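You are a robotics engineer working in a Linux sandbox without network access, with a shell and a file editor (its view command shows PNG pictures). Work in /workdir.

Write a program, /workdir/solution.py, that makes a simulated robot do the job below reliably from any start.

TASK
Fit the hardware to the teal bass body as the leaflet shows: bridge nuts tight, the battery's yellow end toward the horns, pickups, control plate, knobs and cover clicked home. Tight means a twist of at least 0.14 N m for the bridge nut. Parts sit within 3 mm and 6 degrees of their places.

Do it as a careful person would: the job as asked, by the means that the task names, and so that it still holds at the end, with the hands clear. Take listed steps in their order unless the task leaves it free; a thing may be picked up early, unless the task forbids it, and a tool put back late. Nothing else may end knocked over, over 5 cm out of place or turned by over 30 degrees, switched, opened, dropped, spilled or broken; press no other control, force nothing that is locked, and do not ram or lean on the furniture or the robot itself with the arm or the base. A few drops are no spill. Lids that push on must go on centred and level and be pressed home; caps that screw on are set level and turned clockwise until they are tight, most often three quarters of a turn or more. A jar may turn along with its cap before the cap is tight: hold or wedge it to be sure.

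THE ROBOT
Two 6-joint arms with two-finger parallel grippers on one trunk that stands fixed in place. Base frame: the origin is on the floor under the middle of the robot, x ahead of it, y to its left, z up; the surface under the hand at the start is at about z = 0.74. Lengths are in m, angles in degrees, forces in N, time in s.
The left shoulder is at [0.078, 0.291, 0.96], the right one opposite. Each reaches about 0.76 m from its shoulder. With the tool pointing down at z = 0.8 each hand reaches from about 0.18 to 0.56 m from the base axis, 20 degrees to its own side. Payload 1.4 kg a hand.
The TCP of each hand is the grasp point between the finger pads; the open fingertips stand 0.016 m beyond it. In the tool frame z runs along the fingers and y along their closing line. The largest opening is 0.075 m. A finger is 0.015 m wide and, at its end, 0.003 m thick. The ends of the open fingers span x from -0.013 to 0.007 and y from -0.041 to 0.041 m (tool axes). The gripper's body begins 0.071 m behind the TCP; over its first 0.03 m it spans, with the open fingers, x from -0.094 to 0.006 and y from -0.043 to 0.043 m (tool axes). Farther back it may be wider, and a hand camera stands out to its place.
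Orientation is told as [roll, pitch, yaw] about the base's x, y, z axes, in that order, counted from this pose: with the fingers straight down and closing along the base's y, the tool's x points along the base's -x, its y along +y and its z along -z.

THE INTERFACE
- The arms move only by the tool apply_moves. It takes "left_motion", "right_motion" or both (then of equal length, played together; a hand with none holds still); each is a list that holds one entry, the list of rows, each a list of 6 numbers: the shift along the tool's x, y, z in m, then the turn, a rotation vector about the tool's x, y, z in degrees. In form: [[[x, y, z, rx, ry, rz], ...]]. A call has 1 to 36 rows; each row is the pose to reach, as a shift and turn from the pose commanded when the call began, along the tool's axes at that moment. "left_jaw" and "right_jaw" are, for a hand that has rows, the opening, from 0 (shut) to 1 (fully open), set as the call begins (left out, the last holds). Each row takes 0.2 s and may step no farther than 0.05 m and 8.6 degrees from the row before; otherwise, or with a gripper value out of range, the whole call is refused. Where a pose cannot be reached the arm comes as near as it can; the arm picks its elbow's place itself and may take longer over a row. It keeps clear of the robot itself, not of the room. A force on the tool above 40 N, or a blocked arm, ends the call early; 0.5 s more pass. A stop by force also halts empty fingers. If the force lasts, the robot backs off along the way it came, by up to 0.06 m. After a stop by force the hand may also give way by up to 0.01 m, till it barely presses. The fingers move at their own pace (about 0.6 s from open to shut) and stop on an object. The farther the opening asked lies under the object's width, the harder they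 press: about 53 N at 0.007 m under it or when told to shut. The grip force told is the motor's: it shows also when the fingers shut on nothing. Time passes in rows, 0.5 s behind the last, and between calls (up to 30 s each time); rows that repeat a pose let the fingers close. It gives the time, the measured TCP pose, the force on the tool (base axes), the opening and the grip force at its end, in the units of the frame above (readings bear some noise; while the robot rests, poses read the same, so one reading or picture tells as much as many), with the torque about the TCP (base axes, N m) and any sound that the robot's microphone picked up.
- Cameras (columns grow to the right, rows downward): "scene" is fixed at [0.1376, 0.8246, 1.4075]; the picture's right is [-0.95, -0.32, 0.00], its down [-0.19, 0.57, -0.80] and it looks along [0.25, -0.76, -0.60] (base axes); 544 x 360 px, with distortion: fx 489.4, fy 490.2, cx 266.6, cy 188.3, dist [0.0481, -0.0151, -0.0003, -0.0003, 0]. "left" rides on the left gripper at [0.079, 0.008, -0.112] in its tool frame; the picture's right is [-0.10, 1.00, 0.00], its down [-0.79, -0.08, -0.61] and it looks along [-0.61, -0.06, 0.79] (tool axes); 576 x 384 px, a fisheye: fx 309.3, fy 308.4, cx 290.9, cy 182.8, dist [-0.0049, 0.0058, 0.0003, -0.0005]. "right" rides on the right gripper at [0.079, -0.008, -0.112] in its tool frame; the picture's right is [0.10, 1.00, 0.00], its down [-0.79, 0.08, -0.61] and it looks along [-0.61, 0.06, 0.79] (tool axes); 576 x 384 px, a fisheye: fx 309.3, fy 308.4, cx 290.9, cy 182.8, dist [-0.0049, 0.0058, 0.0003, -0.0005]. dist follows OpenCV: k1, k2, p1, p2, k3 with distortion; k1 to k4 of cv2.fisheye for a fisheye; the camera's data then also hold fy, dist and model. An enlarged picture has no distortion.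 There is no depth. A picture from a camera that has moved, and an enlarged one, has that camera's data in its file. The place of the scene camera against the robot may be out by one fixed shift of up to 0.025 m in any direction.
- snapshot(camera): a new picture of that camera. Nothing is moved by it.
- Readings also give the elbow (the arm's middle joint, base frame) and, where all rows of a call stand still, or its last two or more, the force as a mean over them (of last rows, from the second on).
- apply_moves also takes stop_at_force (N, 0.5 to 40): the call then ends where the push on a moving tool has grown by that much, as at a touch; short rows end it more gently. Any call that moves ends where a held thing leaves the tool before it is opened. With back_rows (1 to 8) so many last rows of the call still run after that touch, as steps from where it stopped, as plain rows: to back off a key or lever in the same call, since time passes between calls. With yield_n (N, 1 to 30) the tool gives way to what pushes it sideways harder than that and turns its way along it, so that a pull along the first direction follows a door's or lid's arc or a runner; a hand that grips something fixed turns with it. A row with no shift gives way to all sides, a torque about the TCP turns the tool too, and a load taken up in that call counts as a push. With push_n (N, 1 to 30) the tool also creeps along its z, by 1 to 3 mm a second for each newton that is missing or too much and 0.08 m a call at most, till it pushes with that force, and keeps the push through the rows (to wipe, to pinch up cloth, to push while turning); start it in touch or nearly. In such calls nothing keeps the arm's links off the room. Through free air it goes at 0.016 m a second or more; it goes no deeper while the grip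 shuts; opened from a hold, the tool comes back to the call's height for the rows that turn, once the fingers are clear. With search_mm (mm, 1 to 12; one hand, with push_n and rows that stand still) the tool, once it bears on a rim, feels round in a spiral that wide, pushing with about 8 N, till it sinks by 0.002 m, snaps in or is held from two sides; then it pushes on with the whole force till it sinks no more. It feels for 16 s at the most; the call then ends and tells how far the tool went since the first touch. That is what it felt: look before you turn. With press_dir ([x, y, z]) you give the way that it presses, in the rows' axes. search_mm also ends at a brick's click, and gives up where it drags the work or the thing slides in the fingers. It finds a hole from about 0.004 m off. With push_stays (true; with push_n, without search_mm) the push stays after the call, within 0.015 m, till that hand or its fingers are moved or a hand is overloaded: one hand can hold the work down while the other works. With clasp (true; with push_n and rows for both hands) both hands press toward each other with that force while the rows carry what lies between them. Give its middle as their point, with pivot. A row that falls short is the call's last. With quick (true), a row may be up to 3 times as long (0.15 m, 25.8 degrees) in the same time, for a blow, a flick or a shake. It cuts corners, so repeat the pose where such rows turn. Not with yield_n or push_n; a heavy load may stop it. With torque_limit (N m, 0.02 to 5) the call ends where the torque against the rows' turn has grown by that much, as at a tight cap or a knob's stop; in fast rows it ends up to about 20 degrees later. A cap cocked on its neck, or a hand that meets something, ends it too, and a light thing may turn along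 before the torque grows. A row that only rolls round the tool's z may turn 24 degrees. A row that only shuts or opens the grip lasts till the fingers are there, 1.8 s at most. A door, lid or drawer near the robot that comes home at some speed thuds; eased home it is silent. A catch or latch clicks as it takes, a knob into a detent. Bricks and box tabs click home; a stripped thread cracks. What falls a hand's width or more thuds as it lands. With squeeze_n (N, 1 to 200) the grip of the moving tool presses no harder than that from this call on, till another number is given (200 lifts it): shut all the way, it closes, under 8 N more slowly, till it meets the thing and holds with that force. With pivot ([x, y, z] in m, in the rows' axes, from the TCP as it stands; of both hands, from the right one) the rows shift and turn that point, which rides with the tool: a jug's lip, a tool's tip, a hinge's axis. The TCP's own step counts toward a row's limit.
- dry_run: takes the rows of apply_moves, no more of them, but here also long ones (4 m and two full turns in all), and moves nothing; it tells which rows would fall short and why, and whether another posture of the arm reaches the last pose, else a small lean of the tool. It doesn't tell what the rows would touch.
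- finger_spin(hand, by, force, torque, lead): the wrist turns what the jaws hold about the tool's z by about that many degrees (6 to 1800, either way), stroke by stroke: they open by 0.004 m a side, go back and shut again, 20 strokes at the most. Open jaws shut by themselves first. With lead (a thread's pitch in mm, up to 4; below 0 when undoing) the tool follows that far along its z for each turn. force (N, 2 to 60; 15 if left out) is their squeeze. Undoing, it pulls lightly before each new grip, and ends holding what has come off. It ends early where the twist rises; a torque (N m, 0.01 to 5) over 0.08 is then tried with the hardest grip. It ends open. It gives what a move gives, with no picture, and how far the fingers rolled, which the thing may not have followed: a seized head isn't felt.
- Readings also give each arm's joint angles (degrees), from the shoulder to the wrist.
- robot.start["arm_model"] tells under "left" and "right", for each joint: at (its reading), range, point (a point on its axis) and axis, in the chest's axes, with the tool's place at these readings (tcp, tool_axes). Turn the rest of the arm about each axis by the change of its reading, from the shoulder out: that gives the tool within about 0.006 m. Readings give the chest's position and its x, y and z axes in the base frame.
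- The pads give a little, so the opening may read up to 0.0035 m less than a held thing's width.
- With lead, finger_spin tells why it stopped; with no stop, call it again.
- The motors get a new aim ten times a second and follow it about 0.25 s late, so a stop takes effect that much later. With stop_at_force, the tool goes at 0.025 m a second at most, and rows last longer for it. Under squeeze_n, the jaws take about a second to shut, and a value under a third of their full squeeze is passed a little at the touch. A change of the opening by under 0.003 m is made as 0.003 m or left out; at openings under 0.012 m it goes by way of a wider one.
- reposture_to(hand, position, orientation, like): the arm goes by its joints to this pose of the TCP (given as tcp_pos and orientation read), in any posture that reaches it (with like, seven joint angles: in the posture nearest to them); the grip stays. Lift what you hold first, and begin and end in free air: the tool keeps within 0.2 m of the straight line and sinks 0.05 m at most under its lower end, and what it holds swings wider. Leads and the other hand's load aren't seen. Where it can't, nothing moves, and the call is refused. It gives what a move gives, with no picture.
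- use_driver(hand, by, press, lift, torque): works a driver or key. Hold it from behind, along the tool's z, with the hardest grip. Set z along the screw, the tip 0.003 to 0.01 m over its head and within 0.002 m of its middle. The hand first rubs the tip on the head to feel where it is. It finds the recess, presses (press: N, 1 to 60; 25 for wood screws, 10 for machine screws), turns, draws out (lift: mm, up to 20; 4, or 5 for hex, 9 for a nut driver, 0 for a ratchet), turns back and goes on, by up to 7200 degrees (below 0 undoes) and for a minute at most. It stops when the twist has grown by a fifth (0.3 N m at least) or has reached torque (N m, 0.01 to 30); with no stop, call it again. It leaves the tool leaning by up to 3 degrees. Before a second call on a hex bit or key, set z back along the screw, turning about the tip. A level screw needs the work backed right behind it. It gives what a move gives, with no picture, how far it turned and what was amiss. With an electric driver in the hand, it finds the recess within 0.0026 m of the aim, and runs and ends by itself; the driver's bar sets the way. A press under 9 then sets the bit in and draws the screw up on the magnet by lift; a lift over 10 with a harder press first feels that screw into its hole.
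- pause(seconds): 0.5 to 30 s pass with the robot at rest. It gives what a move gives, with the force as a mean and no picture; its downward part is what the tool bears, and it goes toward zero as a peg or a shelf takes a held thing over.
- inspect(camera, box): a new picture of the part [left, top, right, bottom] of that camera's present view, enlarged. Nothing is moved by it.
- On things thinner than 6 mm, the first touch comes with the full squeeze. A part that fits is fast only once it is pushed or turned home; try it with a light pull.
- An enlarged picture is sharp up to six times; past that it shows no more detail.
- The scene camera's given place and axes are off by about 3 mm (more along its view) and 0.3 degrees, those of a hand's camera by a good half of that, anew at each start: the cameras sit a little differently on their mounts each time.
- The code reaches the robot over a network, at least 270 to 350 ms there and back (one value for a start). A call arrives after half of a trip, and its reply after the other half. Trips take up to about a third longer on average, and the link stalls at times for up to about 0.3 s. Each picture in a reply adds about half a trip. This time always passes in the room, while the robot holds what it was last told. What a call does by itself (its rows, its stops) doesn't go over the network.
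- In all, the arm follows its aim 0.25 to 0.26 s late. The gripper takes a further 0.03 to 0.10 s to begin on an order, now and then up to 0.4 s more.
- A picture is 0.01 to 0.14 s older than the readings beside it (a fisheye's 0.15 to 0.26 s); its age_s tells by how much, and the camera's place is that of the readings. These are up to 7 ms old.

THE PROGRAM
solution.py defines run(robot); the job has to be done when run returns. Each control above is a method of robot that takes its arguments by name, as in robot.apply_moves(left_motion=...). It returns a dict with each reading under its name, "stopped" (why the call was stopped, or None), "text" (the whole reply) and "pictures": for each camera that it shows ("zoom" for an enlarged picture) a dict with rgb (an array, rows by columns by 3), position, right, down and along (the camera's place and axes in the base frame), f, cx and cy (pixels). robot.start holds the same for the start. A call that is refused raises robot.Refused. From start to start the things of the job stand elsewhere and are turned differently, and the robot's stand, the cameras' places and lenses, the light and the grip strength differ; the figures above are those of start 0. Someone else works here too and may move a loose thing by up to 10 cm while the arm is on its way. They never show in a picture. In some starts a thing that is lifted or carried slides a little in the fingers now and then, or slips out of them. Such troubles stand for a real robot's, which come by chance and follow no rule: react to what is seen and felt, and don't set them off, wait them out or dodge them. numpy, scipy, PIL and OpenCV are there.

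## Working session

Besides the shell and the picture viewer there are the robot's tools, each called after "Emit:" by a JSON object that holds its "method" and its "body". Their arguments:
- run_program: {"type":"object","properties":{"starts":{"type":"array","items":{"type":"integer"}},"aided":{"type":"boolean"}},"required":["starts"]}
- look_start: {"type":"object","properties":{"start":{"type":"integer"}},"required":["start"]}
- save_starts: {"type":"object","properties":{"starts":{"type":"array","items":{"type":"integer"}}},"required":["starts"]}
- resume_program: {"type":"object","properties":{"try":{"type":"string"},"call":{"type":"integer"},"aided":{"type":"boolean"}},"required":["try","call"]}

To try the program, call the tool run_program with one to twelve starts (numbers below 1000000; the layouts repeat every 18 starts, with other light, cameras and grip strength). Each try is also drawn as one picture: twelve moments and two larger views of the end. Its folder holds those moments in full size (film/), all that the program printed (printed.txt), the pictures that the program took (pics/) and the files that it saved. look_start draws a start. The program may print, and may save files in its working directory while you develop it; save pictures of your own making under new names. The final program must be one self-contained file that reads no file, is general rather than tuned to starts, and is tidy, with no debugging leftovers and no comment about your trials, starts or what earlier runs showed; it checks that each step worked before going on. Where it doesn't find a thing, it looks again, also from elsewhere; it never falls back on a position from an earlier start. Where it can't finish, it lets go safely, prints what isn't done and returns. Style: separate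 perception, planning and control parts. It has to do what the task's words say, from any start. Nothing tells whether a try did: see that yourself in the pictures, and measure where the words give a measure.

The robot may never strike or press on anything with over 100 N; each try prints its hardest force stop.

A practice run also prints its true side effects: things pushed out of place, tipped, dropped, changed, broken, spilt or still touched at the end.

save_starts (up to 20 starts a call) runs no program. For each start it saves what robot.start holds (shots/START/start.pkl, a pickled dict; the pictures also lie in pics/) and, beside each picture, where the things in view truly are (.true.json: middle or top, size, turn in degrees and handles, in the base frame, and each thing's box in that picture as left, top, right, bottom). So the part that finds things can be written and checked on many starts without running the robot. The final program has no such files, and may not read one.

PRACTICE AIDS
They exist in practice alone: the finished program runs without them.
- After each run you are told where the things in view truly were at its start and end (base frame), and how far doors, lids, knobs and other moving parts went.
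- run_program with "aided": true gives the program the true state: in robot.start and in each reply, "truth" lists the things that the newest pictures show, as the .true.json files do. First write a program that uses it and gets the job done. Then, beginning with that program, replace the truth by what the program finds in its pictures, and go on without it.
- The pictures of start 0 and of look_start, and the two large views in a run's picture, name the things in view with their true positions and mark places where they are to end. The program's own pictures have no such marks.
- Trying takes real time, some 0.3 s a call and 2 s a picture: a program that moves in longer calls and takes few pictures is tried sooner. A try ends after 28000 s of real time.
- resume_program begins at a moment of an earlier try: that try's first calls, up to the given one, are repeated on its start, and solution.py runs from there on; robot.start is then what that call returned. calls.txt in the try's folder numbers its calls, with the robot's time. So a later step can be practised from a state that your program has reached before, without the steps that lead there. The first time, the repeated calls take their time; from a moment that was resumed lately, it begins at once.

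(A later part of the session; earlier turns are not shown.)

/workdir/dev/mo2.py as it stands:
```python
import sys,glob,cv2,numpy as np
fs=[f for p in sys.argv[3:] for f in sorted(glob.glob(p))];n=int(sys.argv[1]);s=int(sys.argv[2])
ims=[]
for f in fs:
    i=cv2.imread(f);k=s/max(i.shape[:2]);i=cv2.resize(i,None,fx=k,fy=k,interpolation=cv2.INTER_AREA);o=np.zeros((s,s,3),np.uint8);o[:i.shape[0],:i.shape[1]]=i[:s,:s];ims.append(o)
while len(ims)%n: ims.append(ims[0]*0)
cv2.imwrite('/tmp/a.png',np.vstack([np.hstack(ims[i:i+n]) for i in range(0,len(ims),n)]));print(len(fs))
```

Emit:
{"method": "run_program", "body": {"starts": [173,174,175,176,177,178,179,180,181,182,183,184], "aided": false}}

```text
start 173: the program ran to its end; ended at 2588 s after 1178 calls; force stops 0; side effects: none; picture: runs/063_start173/film.png
truly, at the start (base frame, m): bass body middle [0.493, -0.074, 0.782], turned -90.0 degrees; bass bridge middle [0.428, 0.198, 0.757], turned -90.0 degrees; string saddle middle [0.422, 0.258, 0.762], turned -136.0 degrees; string saddle middle [0.325, 0.014, 0.753], turned 44.0 degrees; string saddle middle [0.523, 0.244, 0.762], turned 19.0 degrees; string saddle middle [0.572, 0.152, 0.762], turned 130.0 degrees; bass battery middle [0.698, -0.331, 0.765], turned -96.0 degrees; wide pickup middle [0.413, -0.34, 0.768], turned -90.0 degrees; slim pickup middle [0.381, -0.44, 0.762], turned -60.0 degrees; bridge nut middle [0.572, 0.295, 0.759], turned -25.0 degrees; bridge nut middle [0.491, 0.302, 0.759], turned 98.0 degrees; control plate middle [0.597, -0.406, 0.766], turned 100.0 degrees; dome knob middle [0.553, -0.3, 0.761], turned -143.0 degrees; dome knob middle [0.679, -0.389, 0.761], turned 170.0 degrees; dome knob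 middle [0.445, -0.413, 0.761], turned -146.0 degrees; battery cover middle [0.697, -0.44, 0.758], turned -22.0 degrees
truly, at the end (base frame, m): bass body middle [0.493, -0.073, 0.782], turned -90.0 degrees; bass bridge middle [0.497, 0.072, 0.797], turned -90.0 degrees; string saddle middle [0.506, 0.061, 0.806], turned -90.0 degrees; string saddle middle [0.525, 0.061, 0.806], turned 90.0 degrees; string saddle middle [0.487, 0.061, 0.806], turned 90.0 degrees; string saddle middle [0.468, 0.061, 0.806], turned 90.0 degrees; bass battery middle [0.59, 0.0, 0.785], turned -90.0 degrees; wide pickup middle [0.496, -0.02, 0.788], turned -90.0 degrees; slim pickup middle [0.496, -0.1, 0.788], turned 90.0 degrees; bridge nut middle [0.442, 0.06, 0.81], turned -81.0 degrees; bridge nut middle [0.55, 0.06, 0.81], turned 64.0 degrees; control plate middle [0.396, 0.01, 0.791], turned -90.0 degrees; dome knob middle [0.396, -0.03, 0.807], turned -97.0 degrees; dome knob middle [0.396, 0.01, 0.807], turned 156.0 degrees; dome knob middle [0.396, 0.05, 0.807], turned -100.0 degrees; battery cover middle [0.591, 0.0, 0.798], turned 91.0 degrees
Trying again: the right arm was stopped: stopped in row 6 (right hand): the held thing left the tool; the commanded pose is now the measured one.
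All hardware is fitted.

start 174: the program ran to its end; ended at 2474 s after 1131 calls; force stops 0; side effects: none; picture: runs/063_start174/film.png
truly, at the start (base frame, m): bass body middle [0.443, 0.026, 0.782], turned -90.0 degrees; bass bridge middle [0.632, 0.352, 0.757], turned 158.0 degrees; string saddle middle [0.432, 0.404, 0.762], turned -50.0 degrees; string saddle middle [0.278, 0.194, 0.75], turned -94.0 degrees; string saddle middle [0.444, 0.289, 0.762], turned 60.0 degrees; string saddle middle [0.579, 0.252, 0.762], turned 13.0 degrees; bass battery middle [0.677, -0.246, 0.765], turned 60.0 degrees; wide pickup middle [0.363, -0.24, 0.768], turned -90.0 degrees; slim pickup middle [0.334, -0.322, 0.762], turned -83.0 degrees; bridge nut middle [0.483, 0.308, 0.759], turned 42.0 degrees; bridge nut middle [0.375, 0.303, 0.759], turned -59.0 degrees; control plate middle [0.46, -0.28, 0.77], turned -90.0 degrees; dome knob middle [0.52, -0.225, 0.761], turned -90.0 degrees; dome knob middle [0.425, -0.394, 0.749], turned 150.0 degrees; dome knob middle [0.588, -0.335, 0.761], turned -34.0 degrees; battery cover middle [0.67, -0.341, 0.758], turned -98.0 degrees
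truly, at the end (base frame, m): bass body middle [0.443, 0.026, 0.782], turned -90.0 degrees; bass bridge middle [0.445, 0.172, 0.797], turned -90.0 degrees; string saddle middle [0.455, 0.161, 0.806], turned -90.0 degrees; string saddle middle [0.416, 0.161, 0.806], turned -90.0 degrees; string saddle middle [0.474, 0.161, 0.806], turned 90.0 degrees; string saddle middle [0.436, 0.161, 0.806], turned -90.0 degrees; wide pickup middle [0.446, 0.08, 0.788], turned -90.0 degrees; slim pickup middle [0.446, 0.0, 0.788], turned -91.0 degrees; bridge nut middle [0.5, 0.16, 0.81], turned 56.0 degrees; bridge nut middle [0.392, 0.16, 0.81], turned -120.0 degrees; control plate middle [0.346, 0.11, 0.791], turned -90.0 degrees; dome knob middle [0.346, 0.07, 0.807], turned -44.0 degrees; dome knob middle [0.346, 0.15, 0.807], turned 17.0 degrees; dome knob middle [0.346, 0.11, 0.807], turned 27.0 degrees; battery cover middle [0.541, 0.1, 0.798], turned -90.0 degrees; plectrum tin middle [0.328, -0.43, 0.748], turned -84.0 degrees
All hardware is fitted.

start 175: the program ran to its end; ended at 2278 s after 1099 calls; force stops 0; side effects: none; picture: runs/063_start175/film.png
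truly, at the start (base frame, m): bass body middle [0.446, -0.08, 0.782], turned -94.0 degrees; bass bridge middle [0.399, 0.195, 0.757], turned -94.0 degrees; string saddle middle [0.554, 0.243, 0.762], turned 95.0 degrees; string saddle middle [0.336, 0.293, 0.762], turned -92.0 degrees; string saddle middle [0.595, 0.245, 0.762], turned 80.0 degrees; string saddle middle [0.656, 0.15, 0.762], turned 46.0 degrees; bass battery middle [0.557, -0.353, 0.765], turned -4.0 degrees; wide pickup middle [0.359, -0.375, 0.768], turned -89.0 degrees; slim pickup middle [0.658, -0.411, 0.762], turned -159.0 degrees; bridge nut middle [0.295, 0.188, 0.747], turned -107.0 degrees; bridge nut middle [0.479, 0.324, 0.751], turned -14.0 degrees; control plate middle [0.356, -0.468, 0.766], turned -156.0 degrees; dome knob middle [0.506, -0.336, 0.761], turned -94.0 degrees; dome knob middle [0.276, -0.382, 0.761], turned -177.0 degrees; dome knob middle [0.497, -0.47, 0.761], turned -119.0 degrees; battery cover middle [0.461, -0.338, 0.758], turned 85.0 degrees
truly, at the end (base frame, m): bass body middle [0.446, -0.08, 0.782], turned -94.0 degrees; bass bridge middle [0.457, 0.065, 0.797], turned -93.0 degrees; string saddle middle [0.466, 0.053, 0.806], turned 87.0 degrees; string saddle middle [0.485, 0.052, 0.806], turned -93.0 degrees; string saddle middle [0.428, 0.056, 0.806], turned 86.0 degrees; string saddle middle [0.447, 0.055, 0.806], turned 86.0 degrees; wide pickup middle [0.452, -0.027, 0.788], turned -94.0 degrees; slim pickup middle [0.447, -0.106, 0.788], turned -94.0 degrees; bridge nut middle [0.403, 0.057, 0.81], turned 118.0 degrees; bridge nut middle [0.511, 0.05, 0.81], turned -122.0 degrees; control plate middle [0.354, 0.01, 0.791], turned -93.0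 degrees; dome knob middle [0.356, 0.05, 0.807], turned -37.0 degrees; dome knob middle [0.352, -0.03, 0.807], turned -45.0 degrees; dome knob middle [0.354, 0.01, 0.807], turned 123.0 degrees; battery cover middle [0.548, -0.013, 0.798], turned 87.0 degrees; plectrum tin middle [0.329, -0.537, 0.748], turned -82.0 degrees
Trying again: the knob does not lie as it did.
All hardware is fitted.

start 176: the program ran to its end; ended at 2325 s after 1095 calls; force stops 0; side effects: none; picture: runs/063_start176/film.png
truly, at the start (base frame, m): bass body middle [0.357, -0.069, 0.782], turned -90.0 degrees; bass bridge middle [0.294, 0.203, 0.757], turned -90.0 degrees; string saddle middle [0.181, 0.147, 0.748], turned 51.0 degrees; string saddle middle [0.427, 0.267, 0.762], turned 22.0 degrees; string saddle middle [0.436, 0.298, 0.762], turned 158.0 degrees; bass battery middle [0.516, -0.353, 0.765], turned 4.0 degrees; wide pickup middle [0.249, -0.345, 0.768], turned -83.0 degrees; slim pickup middle [0.275, -0.415, 0.768], turned -90.0 degrees; bridge nut middle [0.265, 0.283, 0.759], turned -23.0 degrees; bridge nut middle [0.35, 0.288, 0.759], turned 73.0 degrees; control plate middle [0.372, -0.376, 0.77], turned -90.0 degrees; dome knob middle [0.579, -0.328, 0.761], turned 11.0 degrees; dome knob middle [0.57, -0.44, 0.761], turned -174.0 degrees; dome knob middle [0.446, -0.373, 0.761], turned 140.0 degrees; battery cover middle [0.47, -0.464, 0.757], turned -46.0 degrees; plectrum tin middle [0.228, -0.53, 0.748], turned -84.0 degrees
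truly, at the end (base frame, m): bass body middle [0.357, -0.069, 0.782], turned -90.0 degrees; bass bridge middle [0.36, 0.077, 0.797], turned -90.0 degrees; string saddle middle [0.388, 0.066, 0.806], turned 90.0 degrees; string saddle middle [0.37, 0.066, 0.806], turned 90.0 degrees; string saddle middle [0.332, 0.066, 0.806], turned 90.0 degrees; string saddle middle [0.351, 0.066, 0.806], turned -90.0 degrees; bass battery middle [0.455, 0.003, 0.785], turned -90.0 degrees; wide pickup middle [0.36, -0.015, 0.788], turned -91.0 degrees; slim pickup middle [0.36, -0.095, 0.788], turned -91.0 degrees; bridge nut middle [0.415, 0.065, 0.81], turned -43.0 degrees; bridge nut middle [0.307, 0.065, 0.81], turned -45.0 degrees; control plate middle [0.261, 0.015, 0.791], turned 90.0 degrees; dome knob middle [0.26, -0.025, 0.807], turned -169.0 degrees; dome knob middle [0.261, 0.055, 0.807], turned 65.0 degrees; dome knob middle [0.261, 0.015, 0.807], turned 32.0 degrees; battery cover middle [0.456, 0.004, 0.798], turned -90.0 degrees
All hardware is fitted.

start 177: the program ran to its end; ended at 2379 s after 1119 calls; force stops 0; side effects: none; picture: runs/063_start177/film.png
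truly, at the start (base frame, m): bass body middle [0.343, -0.024, 0.782], turned -90.0 degrees; bass bridge middle [0.294, 0.239, 0.757], turned 105.0 degrees; string saddle middle [0.179, 0.371, 0.75], turned -143.0 degrees; string saddle middle [0.371, 0.33, 0.762], turned -80.0 degrees; string saddle middle [0.441, 0.343, 0.762], turned -45.0 degrees; string saddle middle [0.407, 0.244, 0.762], turned -54.0 degrees; bass battery middle [0.566, -0.321, 0.765], turned 98.0 degrees; wide pickup middle [0.227, -0.272, 0.768], turned 81.0 degrees; slim pickup middle [0.262, -0.337, 0.762], turned 115.0 degrees; bridge nut middle [0.281, 0.315, 0.759], turned -150.0 degrees; bridge nut middle [0.487, 0.348, 0.759], turned 67.0 degrees; control plate middle [0.363, -0.346, 0.766], turned 73.0 degrees; dome knob middle [0.474, -0.288, 0.761], turned 143.0 degrees; dome knob middle [0.42, -0.33, 0.761], turned -90.0 degrees; dome knob middle [0.42, -0.385, 0.761], turned -90.0 degrees; battery cover middle [0.571, -0.407, 0.758], turned -163.0 degrees
truly, at the end (base frame, m): bass body middle [0.343, -0.024, 0.782], turned -90.0 degrees; bass bridge middle [0.347, 0.121, 0.797], turned -90.0 degrees; string saddle middle [0.356, 0.111, 0.806], turned -90.0 degrees; string saddle middle [0.338, 0.111, 0.806], turned -90.0 degrees; string saddle middle [0.319, 0.11, 0.806], turned -90.0 degrees; string saddle middle [0.375, 0.111, 0.806], turned -90.0 degrees; wide pickup middle [0.346, 0.03, 0.788], turned 90.0 degrees; slim pickup middle [0.346, -0.05, 0.788], turned -90.0 degrees; bridge nut middle [0.4, 0.11, 0.81], turned 14.0 degrees; bridge nut middle [0.292, 0.11, 0.81], turned -29.0 degrees; control plate middle [0.246, 0.06, 0.791], turned -90.0 degrees;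 dome knob middle [0.246, 0.06, 0.807], turned -158.0 degrees; dome knob middle [0.246, 0.1, 0.807], turned -46.0 degrees; dome knob middle [0.246, 0.02, 0.807], turned -29.0 degrees; battery cover middle [0.441, 0.05, 0.798], turned -90.0 degrees; bass board middle [0.453, -0.025, 0.746], turned -90.0 degrees
Trying again: the slim pickup does not lie as it did.
Trying again: the bridge does not lie as it did.
All hardware is fitted.

start 178: the program ran to its end; ended at 2510 s after 1155 calls; force stops 0; side effects: none; picture: runs/063_start178/film.png
truly, at the start (base frame, m): bass body middle [0.443, -0.024, 0.782], turned -90.0 degrees; bass bridge middle [0.378, 0.248, 0.757], turned -90.0 degrees; string saddle middle [0.644, 0.273, 0.762], turned 60.0 degrees; string saddle middle [0.59, 0.291, 0.762], turned 31.0 degrees; string saddle middle [0.619, 0.358, 0.762], turned 3.0 degrees; string saddle middle [0.657, 0.242, 0.762], turned 178.0 degrees; bass battery middle [0.541, -0.266, 0.765], turned -180.0 degrees; wide pickup middle [0.363, -0.29, 0.768], turned -90.0 degrees; slim pickup middle [0.389, -0.385, 0.762], turned -127.0 degrees; bridge nut middle [0.49, 0.205, 0.759], turned 17.0 degrees; bridge nut middle [0.267, 0.104, 0.751], turned -98.0 degrees; control plate middle [0.461, -0.319, 0.766], turned -91.0 degrees; dome knob middle [0.632, -0.311, 0.761], turned 118.0 degrees; dome knob middle [0.511, -0.379, 0.761], turned 100.0 degrees; dome knob middle [0.65, -0.438, 0.749], turned 9.0 degrees; battery cover middle [0.578, -0.37, 0.758], turned -90.0 degrees
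truly, at the end (base frame, m): bass body middle [0.443, -0.023, 0.782], turned -90.0 degrees; bass bridge middle [0.445, 0.122, 0.797], turned -90.0 degrees; string saddle middle [0.435, 0.111, 0.806], turned 89.0 degrees; string saddle middle [0.454, 0.111, 0.806], turned 90.0 degrees; string saddle middle [0.473, 0.111, 0.806], turned -90.0 degrees; string saddle middle [0.416, 0.111, 0.806], turned -90.0 degrees; wide pickup middle [0.445, 0.03, 0.788], turned -90.0 degrees; slim pickup middle [0.446, -0.05, 0.788], turned -89.0 degrees; bridge nut middle [0.391, 0.11, 0.81], turned -42.0 degrees; bridge nut middle [0.499, 0.111, 0.81], turned -29.0 degrees; control plate middle [0.345, 0.06, 0.791], turned 90.0 degrees; dome knob middle [0.345, 0.1, 0.807], turned -179.0 degrees; dome knob middle [0.345, 0.06, 0.807], turned -3.0 degrees; dome knob middle [0.345, 0.02, 0.807], turned 31.0 degrees; battery cover middle [0.54, 0.051, 0.798], turned -90.0 degrees; bass board middle [0.553, -0.025, 0.746], turned -90.0 degrees
All hardware is fitted.

start 179: the program ran to its end; ended at 2627 s after 1197 calls; force stops 0; side effects: none; picture: runs/063_start179/film.png
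truly, at the start (base frame, m): bass body middle [0.331, 0.072, 0.782], turned -89.0 degrees; bass bridge middle [0.213, 0.326, 0.757], turned 92.0 degrees; string saddle middle [0.475, 0.44, 0.762], turned -21.0 degrees; string saddle middle [0.296, 0.42, 0.762], turned -122.0 degrees; string saddle middle [0.481, 0.393, 0.762], turned -125.0 degrees; string saddle middle [0.474, 0.344, 0.762], turned -158.0 degrees; bass battery middle [0.537, -0.214, 0.765], turned 179.0 degrees; wide pickup middle [0.234, -0.213, 0.768], turned -56.0 degrees; slim pickup middle [0.278, -0.289, 0.762], turned -124.0 degrees; bridge nut middle [0.351, 0.415, 0.759], turned -28.0 degrees; bridge nut middle [0.364, 0.301, 0.759], turned 79.0 degrees; control plate middle [0.352, -0.234, 0.77], turned -89.0 degrees; dome knob middle [0.454, -0.208, 0.761], turned -160.0 degrees; dome knob middle [0.56, -0.271, 0.761], turned -94.0 degrees; dome knob middle [0.399, -0.368, 0.749], turned 98.0 degrees; battery cover middle [0.47, -0.273, 0.758], turned -89.0 degrees
truly, at the end (base frame, m): bass body middle [0.331, 0.072, 0.782], turned -89.0 degrees; bass bridge middle [0.333, 0.217, 0.797], turned -89.0 degrees; string saddle middle [0.323, 0.206, 0.806], turned -89.0 degrees; string saddle middle [0.304, 0.206, 0.806], turned -89.0 degrees; string saddle middle [0.343, 0.207, 0.806], turned -90.0 degrees; string saddle middle [0.361, 0.207, 0.806], turned -89.0 degrees; wide pickup middle [0.333, 0.126, 0.788], turned -90.0 degrees; slim pickup middle [0.334, 0.046, 0.788], turned -90.0 degrees; bridge nut middle [0.386, 0.206, 0.81], turned 148.0 degrees; bridge nut middle [0.278, 0.205, 0.81], turned -23.0 degrees; control plate middle [0.233, 0.154, 0.791], turned -89.0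 degrees; dome knob middle [0.232, 0.194, 0.807], turned -131.0 degrees; dome knob middle [0.233, 0.154, 0.807], turned 132.0 degrees; dome knob middle [0.233, 0.114, 0.807], turned -140.0 degrees; battery cover middle [0.428, 0.147, 0.798], turned -90.0 degrees; bass board middle [0.441, 0.072, 0.746], turned -89.0 degrees
Trying again: the left arm was stopped: stopped in row 6 (left hand): the held thing left the tool; the commanded pose is now the measured one.
All hardware is fitted.

start 180: the program ran to its end; ended at 2595 s after 1247 calls; force stops 0; side effects: none; picture: runs/063_start180/film.png
truly, at the start (base frame, m): bass body middle [0.443, 0.026, 0.782], turned -90.0 degrees; bass bridge middle [0.378, 0.298, 0.757], turned -90.0 degrees; string saddle middle [0.463, 0.39, 0.762], turned 31.0 degrees; string saddle middle [0.289, 0.266, 0.762], turned 104.0 degrees; string saddle middle [0.574, 0.384, 0.762], turned -132.0 degrees; string saddle middle [0.637, 0.317, 0.762], turned -106.0 degrees; bass battery middle [0.643, -0.226, 0.765], turned 145.0 degrees; wide pickup middle [0.364, -0.251, 0.768], turned 136.0 degrees; slim pickup middle [0.335, -0.354, 0.763], turned 113.0 degrees; bridge nut middle [0.377, 0.382, 0.759], turned -147.0 degrees; bridge nut middle [0.619, 0.441, 0.752], turned -2.0 degrees; control plate middle [0.466, -0.309, 0.766], turned 81.0 degrees; dome knob middle [0.529, -0.265, 0.761], turned 176.0 degrees; dome knob middle [0.602, -0.272, 0.761], turned 150.0 degrees; dome knob middle [0.256, -0.255, 0.749], turned -121.0 degrees; battery cover middle [0.582, -0.349, 0.758], turned -141.0 degrees
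truly, at the end (base frame, m): bass body middle [0.443, 0.027, 0.782], turned -90.0 degrees; bass bridge middle [0.447, 0.171, 0.797], turned -90.0 degrees; string saddle middle [0.419, 0.16, 0.806], turned 90.0 degrees; string saddle middle [0.476, 0.161, 0.806], turned 90.0 degrees; string saddle middle [0.437, 0.16, 0.806], turned -89.0 degrees; string saddle middle [0.456, 0.16, 0.806], turned -91.0 degrees; bass battery middle [0.54, 0.101, 0.785], turned -90.0 degrees; wide pickup middle [0.446, 0.08, 0.788], turned 91.0 degrees; slim pickup middle [0.446, 0.0, 0.788], turned -90.0 degrees; bridge nut middle [0.392, 0.16, 0.81], turned -112.0 degrees; bridge nut middle [0.5, 0.16, 0.81], turned 147.0 degrees; control plate middle [0.346, 0.11, 0.791], turned -91.0 degrees; dome knob middle [0.346, 0.11, 0.807], turned -127.0 degrees; dome knob middle [0.346, 0.07, 0.807], turned 179.0 degrees; dome knob middle [0.347, 0.15, 0.807], turned 71.0 degrees; battery cover middle [0.541, 0.1, 0.798], turned -90.0 degrees
Trying again: the left arm was stopped: stopped in row 6 (left hand): the held thing left the tool; the commanded pose is now the measured one.
All hardware is fitted.

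start 181: the program ran to its end; ended at 2880 s after 1328 calls; force stops 0; side effects: none; picture: runs/063_start181/film.png
truly, at the start (base frame, m): bass body middle [0.493, -0.124, 0.782], turned -90.0 degrees; bass bridge middle [0.399, 0.13, 0.757], turned -88.0 degrees; string saddle middle [0.537, 0.101, 0.762], turned 111.0 degrees; string saddle middle [0.48, 0.179, 0.762], turned 76.0 degrees; string saddle middle [0.636, 0.227, 0.762], turned -159.0 degrees; string saddle middle [0.643, 0.116, 0.762], turned -147.0 degrees; bass battery middle [0.628, -0.38, 0.765], turned -90.0 degrees; wide pickup middle [0.413, -0.39, 0.768], turned -90.0 degrees; slim pickup middle [0.436, -0.483, 0.762], turned -126.0 degrees; bridge nut middle [0.548, 0.255, 0.759], turned -27.0 degrees; bridge nut middle [0.487, 0.275, 0.751], turned -5.0 degrees; control plate middle [0.555, -0.459, 0.766], turned -73.0 degrees; dome knob middle [0.545, -0.361, 0.761], turned -59.0 degrees; dome knob middle [0.693, -0.434, 0.761], turned -149.0 degrees; dome knob middle [0.678, -0.499, 0.761], turned 28.0 degrees; battery cover middle [0.628, -0.47, 0.758], turned -90.0 degrees
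truly, at the end (base frame, m): bass body middle [0.493, -0.124, 0.782], turned -90.0 degrees; bass bridge middle [0.496, 0.02, 0.797], turned -90.0 degrees; string saddle middle [0.467, 0.009, 0.806], turned 89.0 degrees; string saddle middle [0.486, 0.01, 0.806], turned 90.0 degrees; string saddle middle [0.506, 0.009, 0.806], turned 90.0 degrees; string saddle middle [0.524, 0.009, 0.806], turned -90.0 degrees; bass battery middle [0.591, -0.051, 0.785], turned -91.0 degrees; wide pickup middle [0.496, -0.07, 0.788], turned -91.0 degrees; slim pickup middle [0.496, -0.15, 0.788], turned -91.0 degrees; bridge nut middle [0.442, 0.01, 0.81], turned 39.0 degrees; bridge nut middle [0.55, 0.01, 0.81], turned -88.0 degrees; control plate middle [0.396, -0.04, 0.791], turned 90.0 degrees; dome knob middle [0.396, 0.0, 0.807], turned -16.0 degrees; dome knob middle [0.396, -0.04, 0.807], turned -162.0 degrees; dome knob middle [0.396, -0.08, 0.807], turned 12.0 degrees; battery cover middle [0.591, -0.05, 0.798], turned -90.0 degrees
Trying again: the left arm was stopped: stopped in row 6 (left hand): the held thing left the tool; the commanded pose is now the measured one.
All hardware is fitted.

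start 182: the program ran to its end; ended at 2471 s after 1137 calls; force stops 0; side effects: none; picture: runs/063_start182/film.png
truly, at the start (base frame, m): bass body middle [0.343, -0.024, 0.782], turned -90.0 degrees; bass bridge middle [0.278, 0.248, 0.757], turned -90.0 degrees; string saddle middle [0.268, 0.354, 0.762], turned -127.0 degrees; string saddle middle [0.213, 0.311, 0.762], turned 152.0 degrees; string saddle middle [0.487, 0.278, 0.762], turned 148.0 degrees; string saddle middle [0.471, 0.206, 0.762], turned -103.0 degrees; bass battery middle [0.478, -0.28, 0.765], turned -90.0 degrees; wide pickup middle [0.215, -0.303, 0.768], turned 130.0 degrees; slim pickup middle [0.263, -0.37, 0.768], turned -90.0 degrees; bridge nut middle [0.363, 0.38, 0.751], turned -169.0 degrees; bridge nut middle [0.179, 0.356, 0.751], turned -172.0 degrees; control plate middle [0.387, -0.272, 0.766], turned 174.0 degrees; dome knob middle [0.539, -0.311, 0.761], turned -174.0 degrees; dome knob middle [0.287, -0.471, 0.749], turned 175.0 degrees; dome knob middle [0.47, -0.367, 0.761], turned 39.0 degrees; battery cover middle [0.552, -0.424, 0.754], turned 177.0 degrees
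truly, at the end (base frame, m): bass body middle [0.343, -0.023, 0.782], turned -90.0 degrees; bass bridge middle [0.347, 0.122, 0.797], turned -90.0 degrees; string saddle middle [0.376, 0.111, 0.806], turned -90.0 degrees; string saddle middle [0.337, 0.111, 0.806], turned 90.0 degrees; string saddle middle [0.318, 0.111, 0.806], turned 90.0 degrees; string saddle middle [0.356, 0.111, 0.806], turned -90.0 degrees; bass battery middle [0.442, 0.051, 0.785], turned -89.0 degrees; wide pickup middle [0.346, 0.03, 0.788], turned 90.0 degrees; slim pickup middle [0.346, -0.05, 0.788], turned -90.0 degrees; bridge nut middle [0.4, 0.11, 0.81], turned 2.0 degrees; bridge nut middle [0.292, 0.11, 0.81], turned -130.0 degrees; control plate middle [0.246, 0.06, 0.791], turned -90.0 degrees; dome knob middle [0.247, 0.1, 0.807], turned -100.0 degrees; dome knob middle [0.246, 0.06, 0.807], turned -15.0 degrees; dome knob middle [0.246, 0.02, 0.807], turned 56.0 degrees; battery cover middle [0.441, 0.05, 0.798], turned -90.0 degrees
All hardware is fitted.

start 183: the program ran to its end; ended at 3175 s after 1351 calls; force stops 0; side effects: none; picture: runs/063_start183/film.png
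truly, at the start (base frame, m): bass body middle [0.443, -0.024, 0.782], turned -90.0 degrees; bass bridge middle [0.378, 0.248, 0.757], turned -90.0 degrees; string saddle middle [0.275, 0.074, 0.75], turned 107.0 degrees; string saddle middle [0.273, 0.176, 0.75], turned 69.0 degrees; string saddle middle [0.574, 0.281, 0.762], turned -148.0 degrees; bass battery middle [0.565, -0.298, 0.765], turned 87.0 degrees; wide pickup middle [0.382, -0.315, 0.768], turned -178.0 degrees; slim pickup middle [0.382, -0.438, 0.756], turned -93.0 degrees; bridge nut middle [0.296, 0.332, 0.759], turned -55.0 degrees; bridge nut middle [0.496, 0.314, 0.759], turned -48.0 degrees; control plate middle [0.473, -0.388, 0.766], turned 86.0 degrees; dome knob middle [0.651, -0.318, 0.761], turned 33.0 degrees; dome knob middle [0.279, -0.376, 0.749], turned -138.0 degrees; dome knob middle [0.631, -0.391, 0.761], turned 159.0 degrees; battery cover middle [0.545, -0.391, 0.758], turned -156.0 degrees; plectrum tin middle [0.328, -0.481, 0.748], turned -85.0 degrees
truly, at the end (base frame, m): bass body middle [0.443, -0.023, 0.782], turned -90.0 degrees; bass bridge middle [0.446, 0.122, 0.797], turned -90.0 degrees; string saddle middle [0.417, 0.111, 0.806], turned -90.0 degrees; string saddle middle [0.475, 0.111, 0.806], turned 90.0 degrees; string saddle middle [0.437, 0.111, 0.806], turned -90.0 degrees; string saddle middle [0.455, 0.111, 0.806], turned 90.0 degrees; wide pickup middle [0.446, 0.03, 0.788], turned -90.0 degrees; slim pickup middle [0.446, -0.05, 0.788], turned 90.0 degrees; bridge nut middle [0.392, 0.11, 0.81], turned -84.0 degrees; bridge nut middle [0.5, 0.11, 0.81], turned 45.0 degrees; control plate middle [0.346, 0.06, 0.791], turned -90.0 degrees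; dome knob middle [0.346, 0.06, 0.807], turned 81.0 degrees; dome knob middle [0.346, 0.02, 0.807], turned 178.0 degrees; dome knob middle [0.346, 0.1, 0.807], turned -139.0 degrees; battery cover middle [0.541, 0.05, 0.798], turned 90.0 degrees; plectrum tin middle [0.324, -0.511, 0.748], turned -96.0 degrees
Trying again: the slim pickup is not where it was.
Trying again: the slim pickup is not where it was.
Trying again: the saddle does not lie as it did.
All hardware is fitted.

start 184: the program ran to its end; ended at 2473 s after 1113 calls; force stops 0; side effects: none; picture: runs/063_start184/film.png
truly, at the start (base frame, m): bass body middle [0.399, 0.079, 0.783], turned -93.0 degrees; bass bridge middle [0.362, 0.379, 0.757], turned 32.0 degrees; string saddle middle [0.466, 0.442, 0.762], turned 88.0 degrees; string saddle middle [0.268, 0.433, 0.762], turned -118.0 degrees; string saddle middle [0.508, 0.449, 0.762], turned -116.0 degrees; string saddle middle [0.542, 0.341, 0.762], turned 147.0 degrees; bass battery middle [0.504, -0.171, 0.765], turned 99.0 degrees; wide pickup middle [0.314, -0.176, 0.768], turned 179.0 degrees; slim pickup middle [0.398, -0.201, 0.762], turned 64.0 degrees; bridge nut middle [0.57, 0.457, 0.759], turned -3.0 degrees; bridge nut middle [0.527, 0.398, 0.759], turned -132.0 degrees; control plate middle [0.431, -0.266, 0.766], turned -1.0 degrees; dome knob middle [0.56, -0.175, 0.761], turned 116.0 degrees; dome knob middle [0.533, -0.309, 0.761], turned -41.0 degrees; dome knob middle [0.237, -0.18, 0.761], turned -108.0 degrees; battery cover middle [0.611, -0.274, 0.758], turned 159.0 degrees
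truly, at the end (base frame, m): bass body middle [0.399, 0.079, 0.783], turned -93.0 degrees; bass bridge middle [0.408, 0.224, 0.797], turned -93.0 degrees; string saddle middle [0.398, 0.214, 0.806], turned 87.0 degrees; string saddle middle [0.417, 0.213, 0.806], turned -93.0 degrees; string saddle middle [0.435, 0.212, 0.806], turned -93.0 degrees; string saddle middle [0.379, 0.215, 0.806], turned 87.0 degrees; wide pickup middle [0.404, 0.133, 0.788], turned -93.0 degrees; slim pickup middle [0.4, 0.053, 0.788], turned 87.0 degrees; bridge nut middle [0.354, 0.216, 0.81], turned 132.0 degrees; bridge nut middle [0.462, 0.21, 0.81], turned 161.0 degrees; control plate middle [0.306, 0.168, 0.791], turned 87.0 degrees; dome knob middle [0.304, 0.128, 0.807], turned 158.0 degrees; dome knob middle [0.308, 0.208, 0.807], turned 62.0 degrees; dome knob middle [0.306, 0.168, 0.807], turned -82.0 degrees; battery cover middle [0.5, 0.148, 0.798], turned -93.0 degrees; bass board middle [0.508, 0.073, 0.746], turned -93.0 degrees
All hardware is fitted.
```

```bash
cd /workdir; ls runs/063_start183 runs/063_start183/film; cat runs/063_start183/printed.txt; ls runs/063_start183/pics | wc -l; cat dev/zs.sh; head -5 runs/063_start183/calls.txt
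```

```text
runs/063_start183:
calls.txt
film
film.png
pics
printed.txt
solution.py

runs/063_start183/film:
00_0s.png
01_55s.png
02_137s.png
03_256s.png
04_438s.png
05_696s.png
06_1065s.png
07_1313s.png
08_1623s.png
09_2006s.png
10_2609s.png
11_3175s.png
Trying again: the slim pickup is not where it was.
Trying again: the slim pickup is not where it was.
Trying again: the saddle does not lie as it did.
All hardware is fitted.
718
#!/bin/sh
# zs.sh RUN FROM TO [cols size]
fs=$(ls runs/$1/pics/*_zoom.png | awk -F/ -v a=$2 -v b=$3 '{split($NF,p,"_"); if (p[1]+0>=a && p[1]+0<=b) print p[1]+0, $0}' | sort -n | cut -d' ' -f2)
echo $fs | tr ' ' '\n' | sed 's#.*/##; s#_zoom.png##' | xargs -n ${4:-6}
python3 dev/mo2.py ${4:-6} ${5:-230} $fs
1 0.2 s snapshot
2 3.6 s apply_moves
3 5.6 s apply_moves
4 7.7 s apply_moves
5 8.2 s inspect
```

View /workdir/runs/063_start183/film.png

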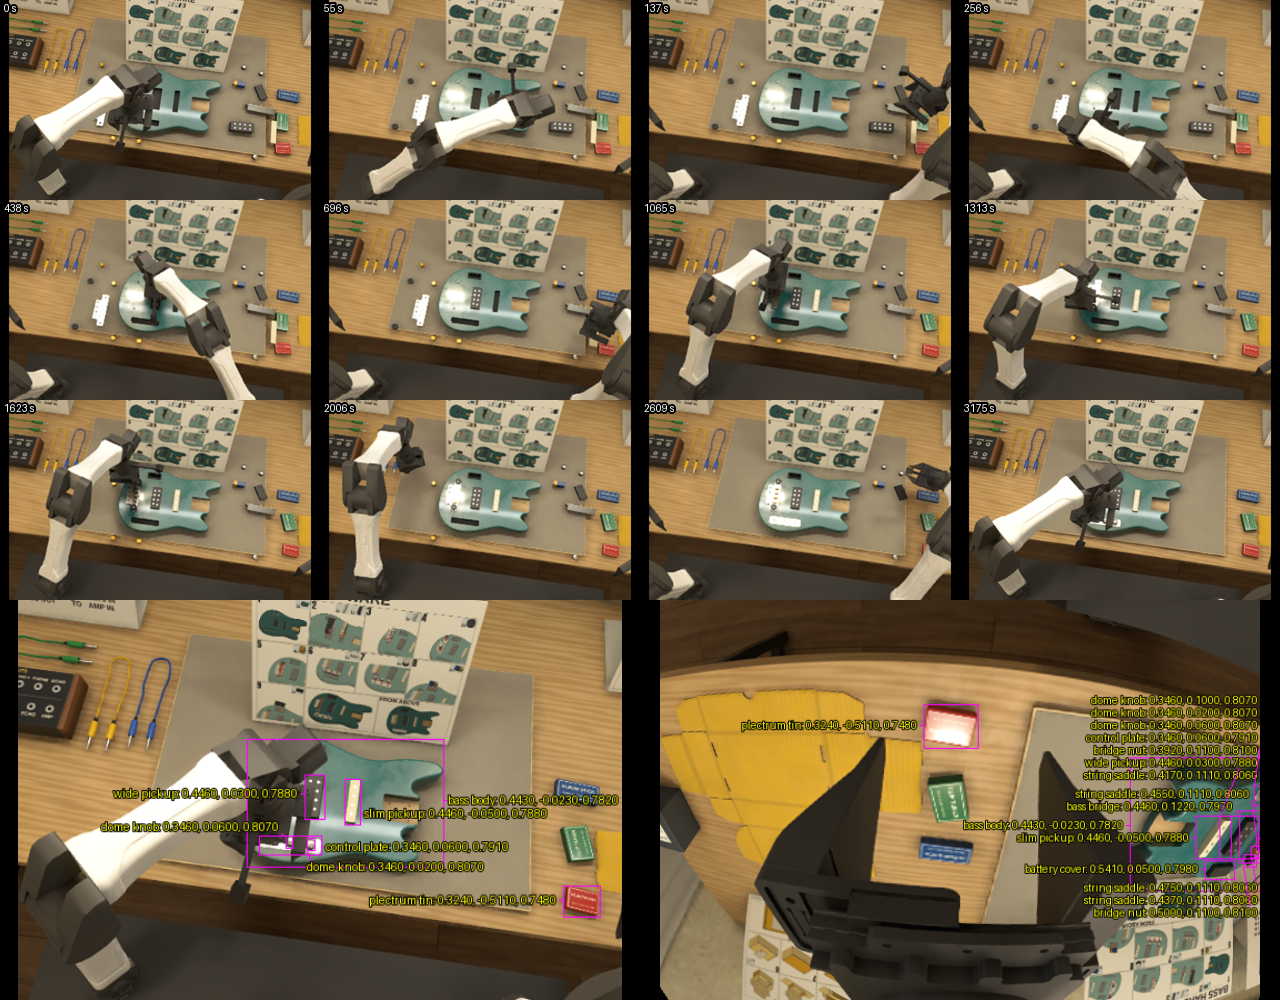

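```bash
cd /workdir; awk '$2>430 && $2<960' runs/063_start183/calls.txt | awk '{printf "%s:%s:%s ", $1,$2,$4} END{print ""}' | fold -w 220; ls runs/063_start183/pics | grep png | awk -F_ '$1+0>=60 && $1+0<=140' | sort -n | xargs
```

```text
136:430.5:apply_moves 137:432.4:apply_moves 138:434.6:apply_moves 139:435.0:inspect 140:437.7:apply_moves 141:438.1:dry_run 142:440.8:apply_moves 143:441.2:dry_run 144:443.8:apply_moves 145:446.5:apply_moves 146:447.9:ap
ply_moves 147:449.8:apply_moves 148:451.8:apply_moves 149:453.3:apply_moves 150:453.7:inspect 151:458.1:apply_moves 152:458.4:inspect 153:459.0:snapshot 154:462.4:apply_moves 155:462.9:inspect 156:463.4:snapshot 157:472.
4:apply_moves 158:474.4:apply_moves 159:474.8:inspect 160:475.4:snapshot 161:500.9:apply_moves 162:503.2:apply_moves 163:503.6:inspect 164:505.5:apply_moves 165:506.9:apply_moves 166:509.6:apply_moves 167:511.3:apply_mov
es 168:515.2:apply_moves 169:516.7:apply_moves 170:518.7:apply_moves 171:520.6:apply_moves 172:522.9:apply_moves 173:523.3:inspect 174:523.9:snapshot 175:529.0:apply_moves 176:530.5:apply_moves 177:530.8:inspect 178:531.
3:snapshot 179:538.2:apply_moves 180:538.5:inspect 181:539.1:snapshot 182:546.0:apply_moves 183:547.5:apply_moves 184:551.2:apply_moves 185:551.6:snapshot 186:555.1:apply_moves 187:555.5:snapshot 188:559.4:apply_moves 18
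9:559.7:snapshot 190:562.4:apply_moves 191:562.7:inspect 192:583.8:apply_moves 193:584.3:inspect 194:584.8:snapshot 195:588.2:apply_moves 196:588.7:inspect 197:589.3:snapshot 198:595.5:apply_moves 199:596.0:inspect 200:5
96.5:snapshot 201:614.4:apply_moves 202:616.3:apply_moves 203:616.7:inspect 204:618.7:apply_moves 205:620.1:apply_moves 206:621.7:apply_moves 207:624.4:apply_moves 208:626.1:apply_moves 209:631.7:apply_moves 210:633.2:ap
ply_moves 211:635.1:apply_moves 212:637.0:apply_moves 213:639.7:apply_moves 214:640.0:inspect 215:640.7:snapshot 216:645.3:apply_moves 217:645.6:inspect 218:646.2:snapshot 219:653.2:apply_moves 220:653.5:inspect 221:654.
0:snapshot 222:661.1:apply_moves 223:662.5:apply_moves 224:667.5:apply_moves 225:667.9:snapshot 226:671.5:apply_moves 227:671.8:snapshot 228:674.3:apply_moves 229:674.7:inspect 230:696.3:apply_moves 231:696.8:inspect 232
:697.4:snapshot 233:702.5:apply_moves 234:704.4:apply_moves 235:704.7:inspect 236:705.3:snapshot 237:711.9:apply_moves 238:712.3:inspect 239:712.8:snapshot 240:731.7:apply_moves 241:737.2:apply_moves 242:738.8:apply_move
s 243:739.2:inspect 244:740.9:apply_moves 245:742.4:apply_moves 246:745.0:apply_moves 247:746.9:apply_moves 248:750.0:apply_moves 249:751.5:apply_moves 250:753.4:apply_moves 251:755.4:apply_moves 252:757.0:apply_moves 25
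3:760.9:apply_moves 254:761.3:inspect 255:761.8:snapshot 256:766.0:apply_moves 257:766.4:inspect 258:767.0:snapshot 259:776.2:apply_moves 260:776.7:inspect 261:777.3:snapshot 262:787.5:apply_moves 263:789.5:apply_moves 2
64:789.9:inspect 265:790.5:snapshot 266:808.1:apply_moves 267:812.6:apply_moves 268:813.0:inspect 269:814.7:apply_moves 270:816.3:apply_moves 271:819.0:apply_moves 272:820.8:apply_moves 273:823.8:apply_moves 274:825.3:ap
ply_moves 275:827.2:apply_moves 276:828.9:apply_moves 277:830.8:apply_moves 278:832.9:apply_moves 279:833.3:inspect 280:833.9:snapshot 281:839.4:apply_moves 282:839.8:inspect 283:840.3:snapshot 284:846.2:apply_moves 285:
846.7:inspect 286:847.2:snapshot 287:858.1:apply_moves 288:861.6:apply_moves 289:862.0:inspect 290:863.9:apply_moves 291:866.1:apply_moves 292:867.6:apply_moves 293:870.0:apply_moves 294:871.9:apply_moves 295:875.6:apply
_moves 296:877.5:apply_moves 297:879.8:apply_moves 298:881.4:apply_moves 299:882.9:apply_moves 300:884.6:apply_moves 301:886.5:apply_moves 302:888.3:apply_moves 303:889.8:apply_moves 304:894.7:apply_moves 305:895.1:inspe
ct 306:895.7:snapshot 307:899.7:apply_moves 308:900.0:inspect 309:900.5:snapshot 310:906.6:apply_moves 311:909.1:apply_moves 312:909.5:inspect 313:911.4:apply_moves 314:912.8:apply_moves 315:914.4:apply_moves 316:916.6:a
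pply_moves 317:918.4:apply_moves 318:920.3:apply_moves 319:920.6:inspect 320:926.9:apply_moves 321:927.2:inspect 322:929.6:apply_moves 323:931.7:apply_moves 324:933.2:apply_moves 325:935.0:apply_moves 326:936.9:apply_mov
es 327:942.4:apply_moves 328:943.9:apply_moves 329:949.9:apply_moves 330:950.4:inspect 331:952.3:apply_moves 332:954.3:apply_moves 333:956.2:apply_moves 334:957.9:apply_moves 
061_right.png 064_right.png 068_right.png 070_right.png 073_right.png 075_right.png 078_right.png 080_right.png 085_left.png 088_left.png 090_left.png 094_left.png 096_left.png 099_left.png 102_zoom.png 105_zoom.png 107_zoom.png 109_zoom.png 112_zoom.png 114_zoom.png 117_zoom.png 120_zoom.png 122_zoom.png 124_zoom.png 127_zoom.png 130_zoom.png 133_zoom.png 135_zoom.png 138_zoom.png 140_zoom.png
```

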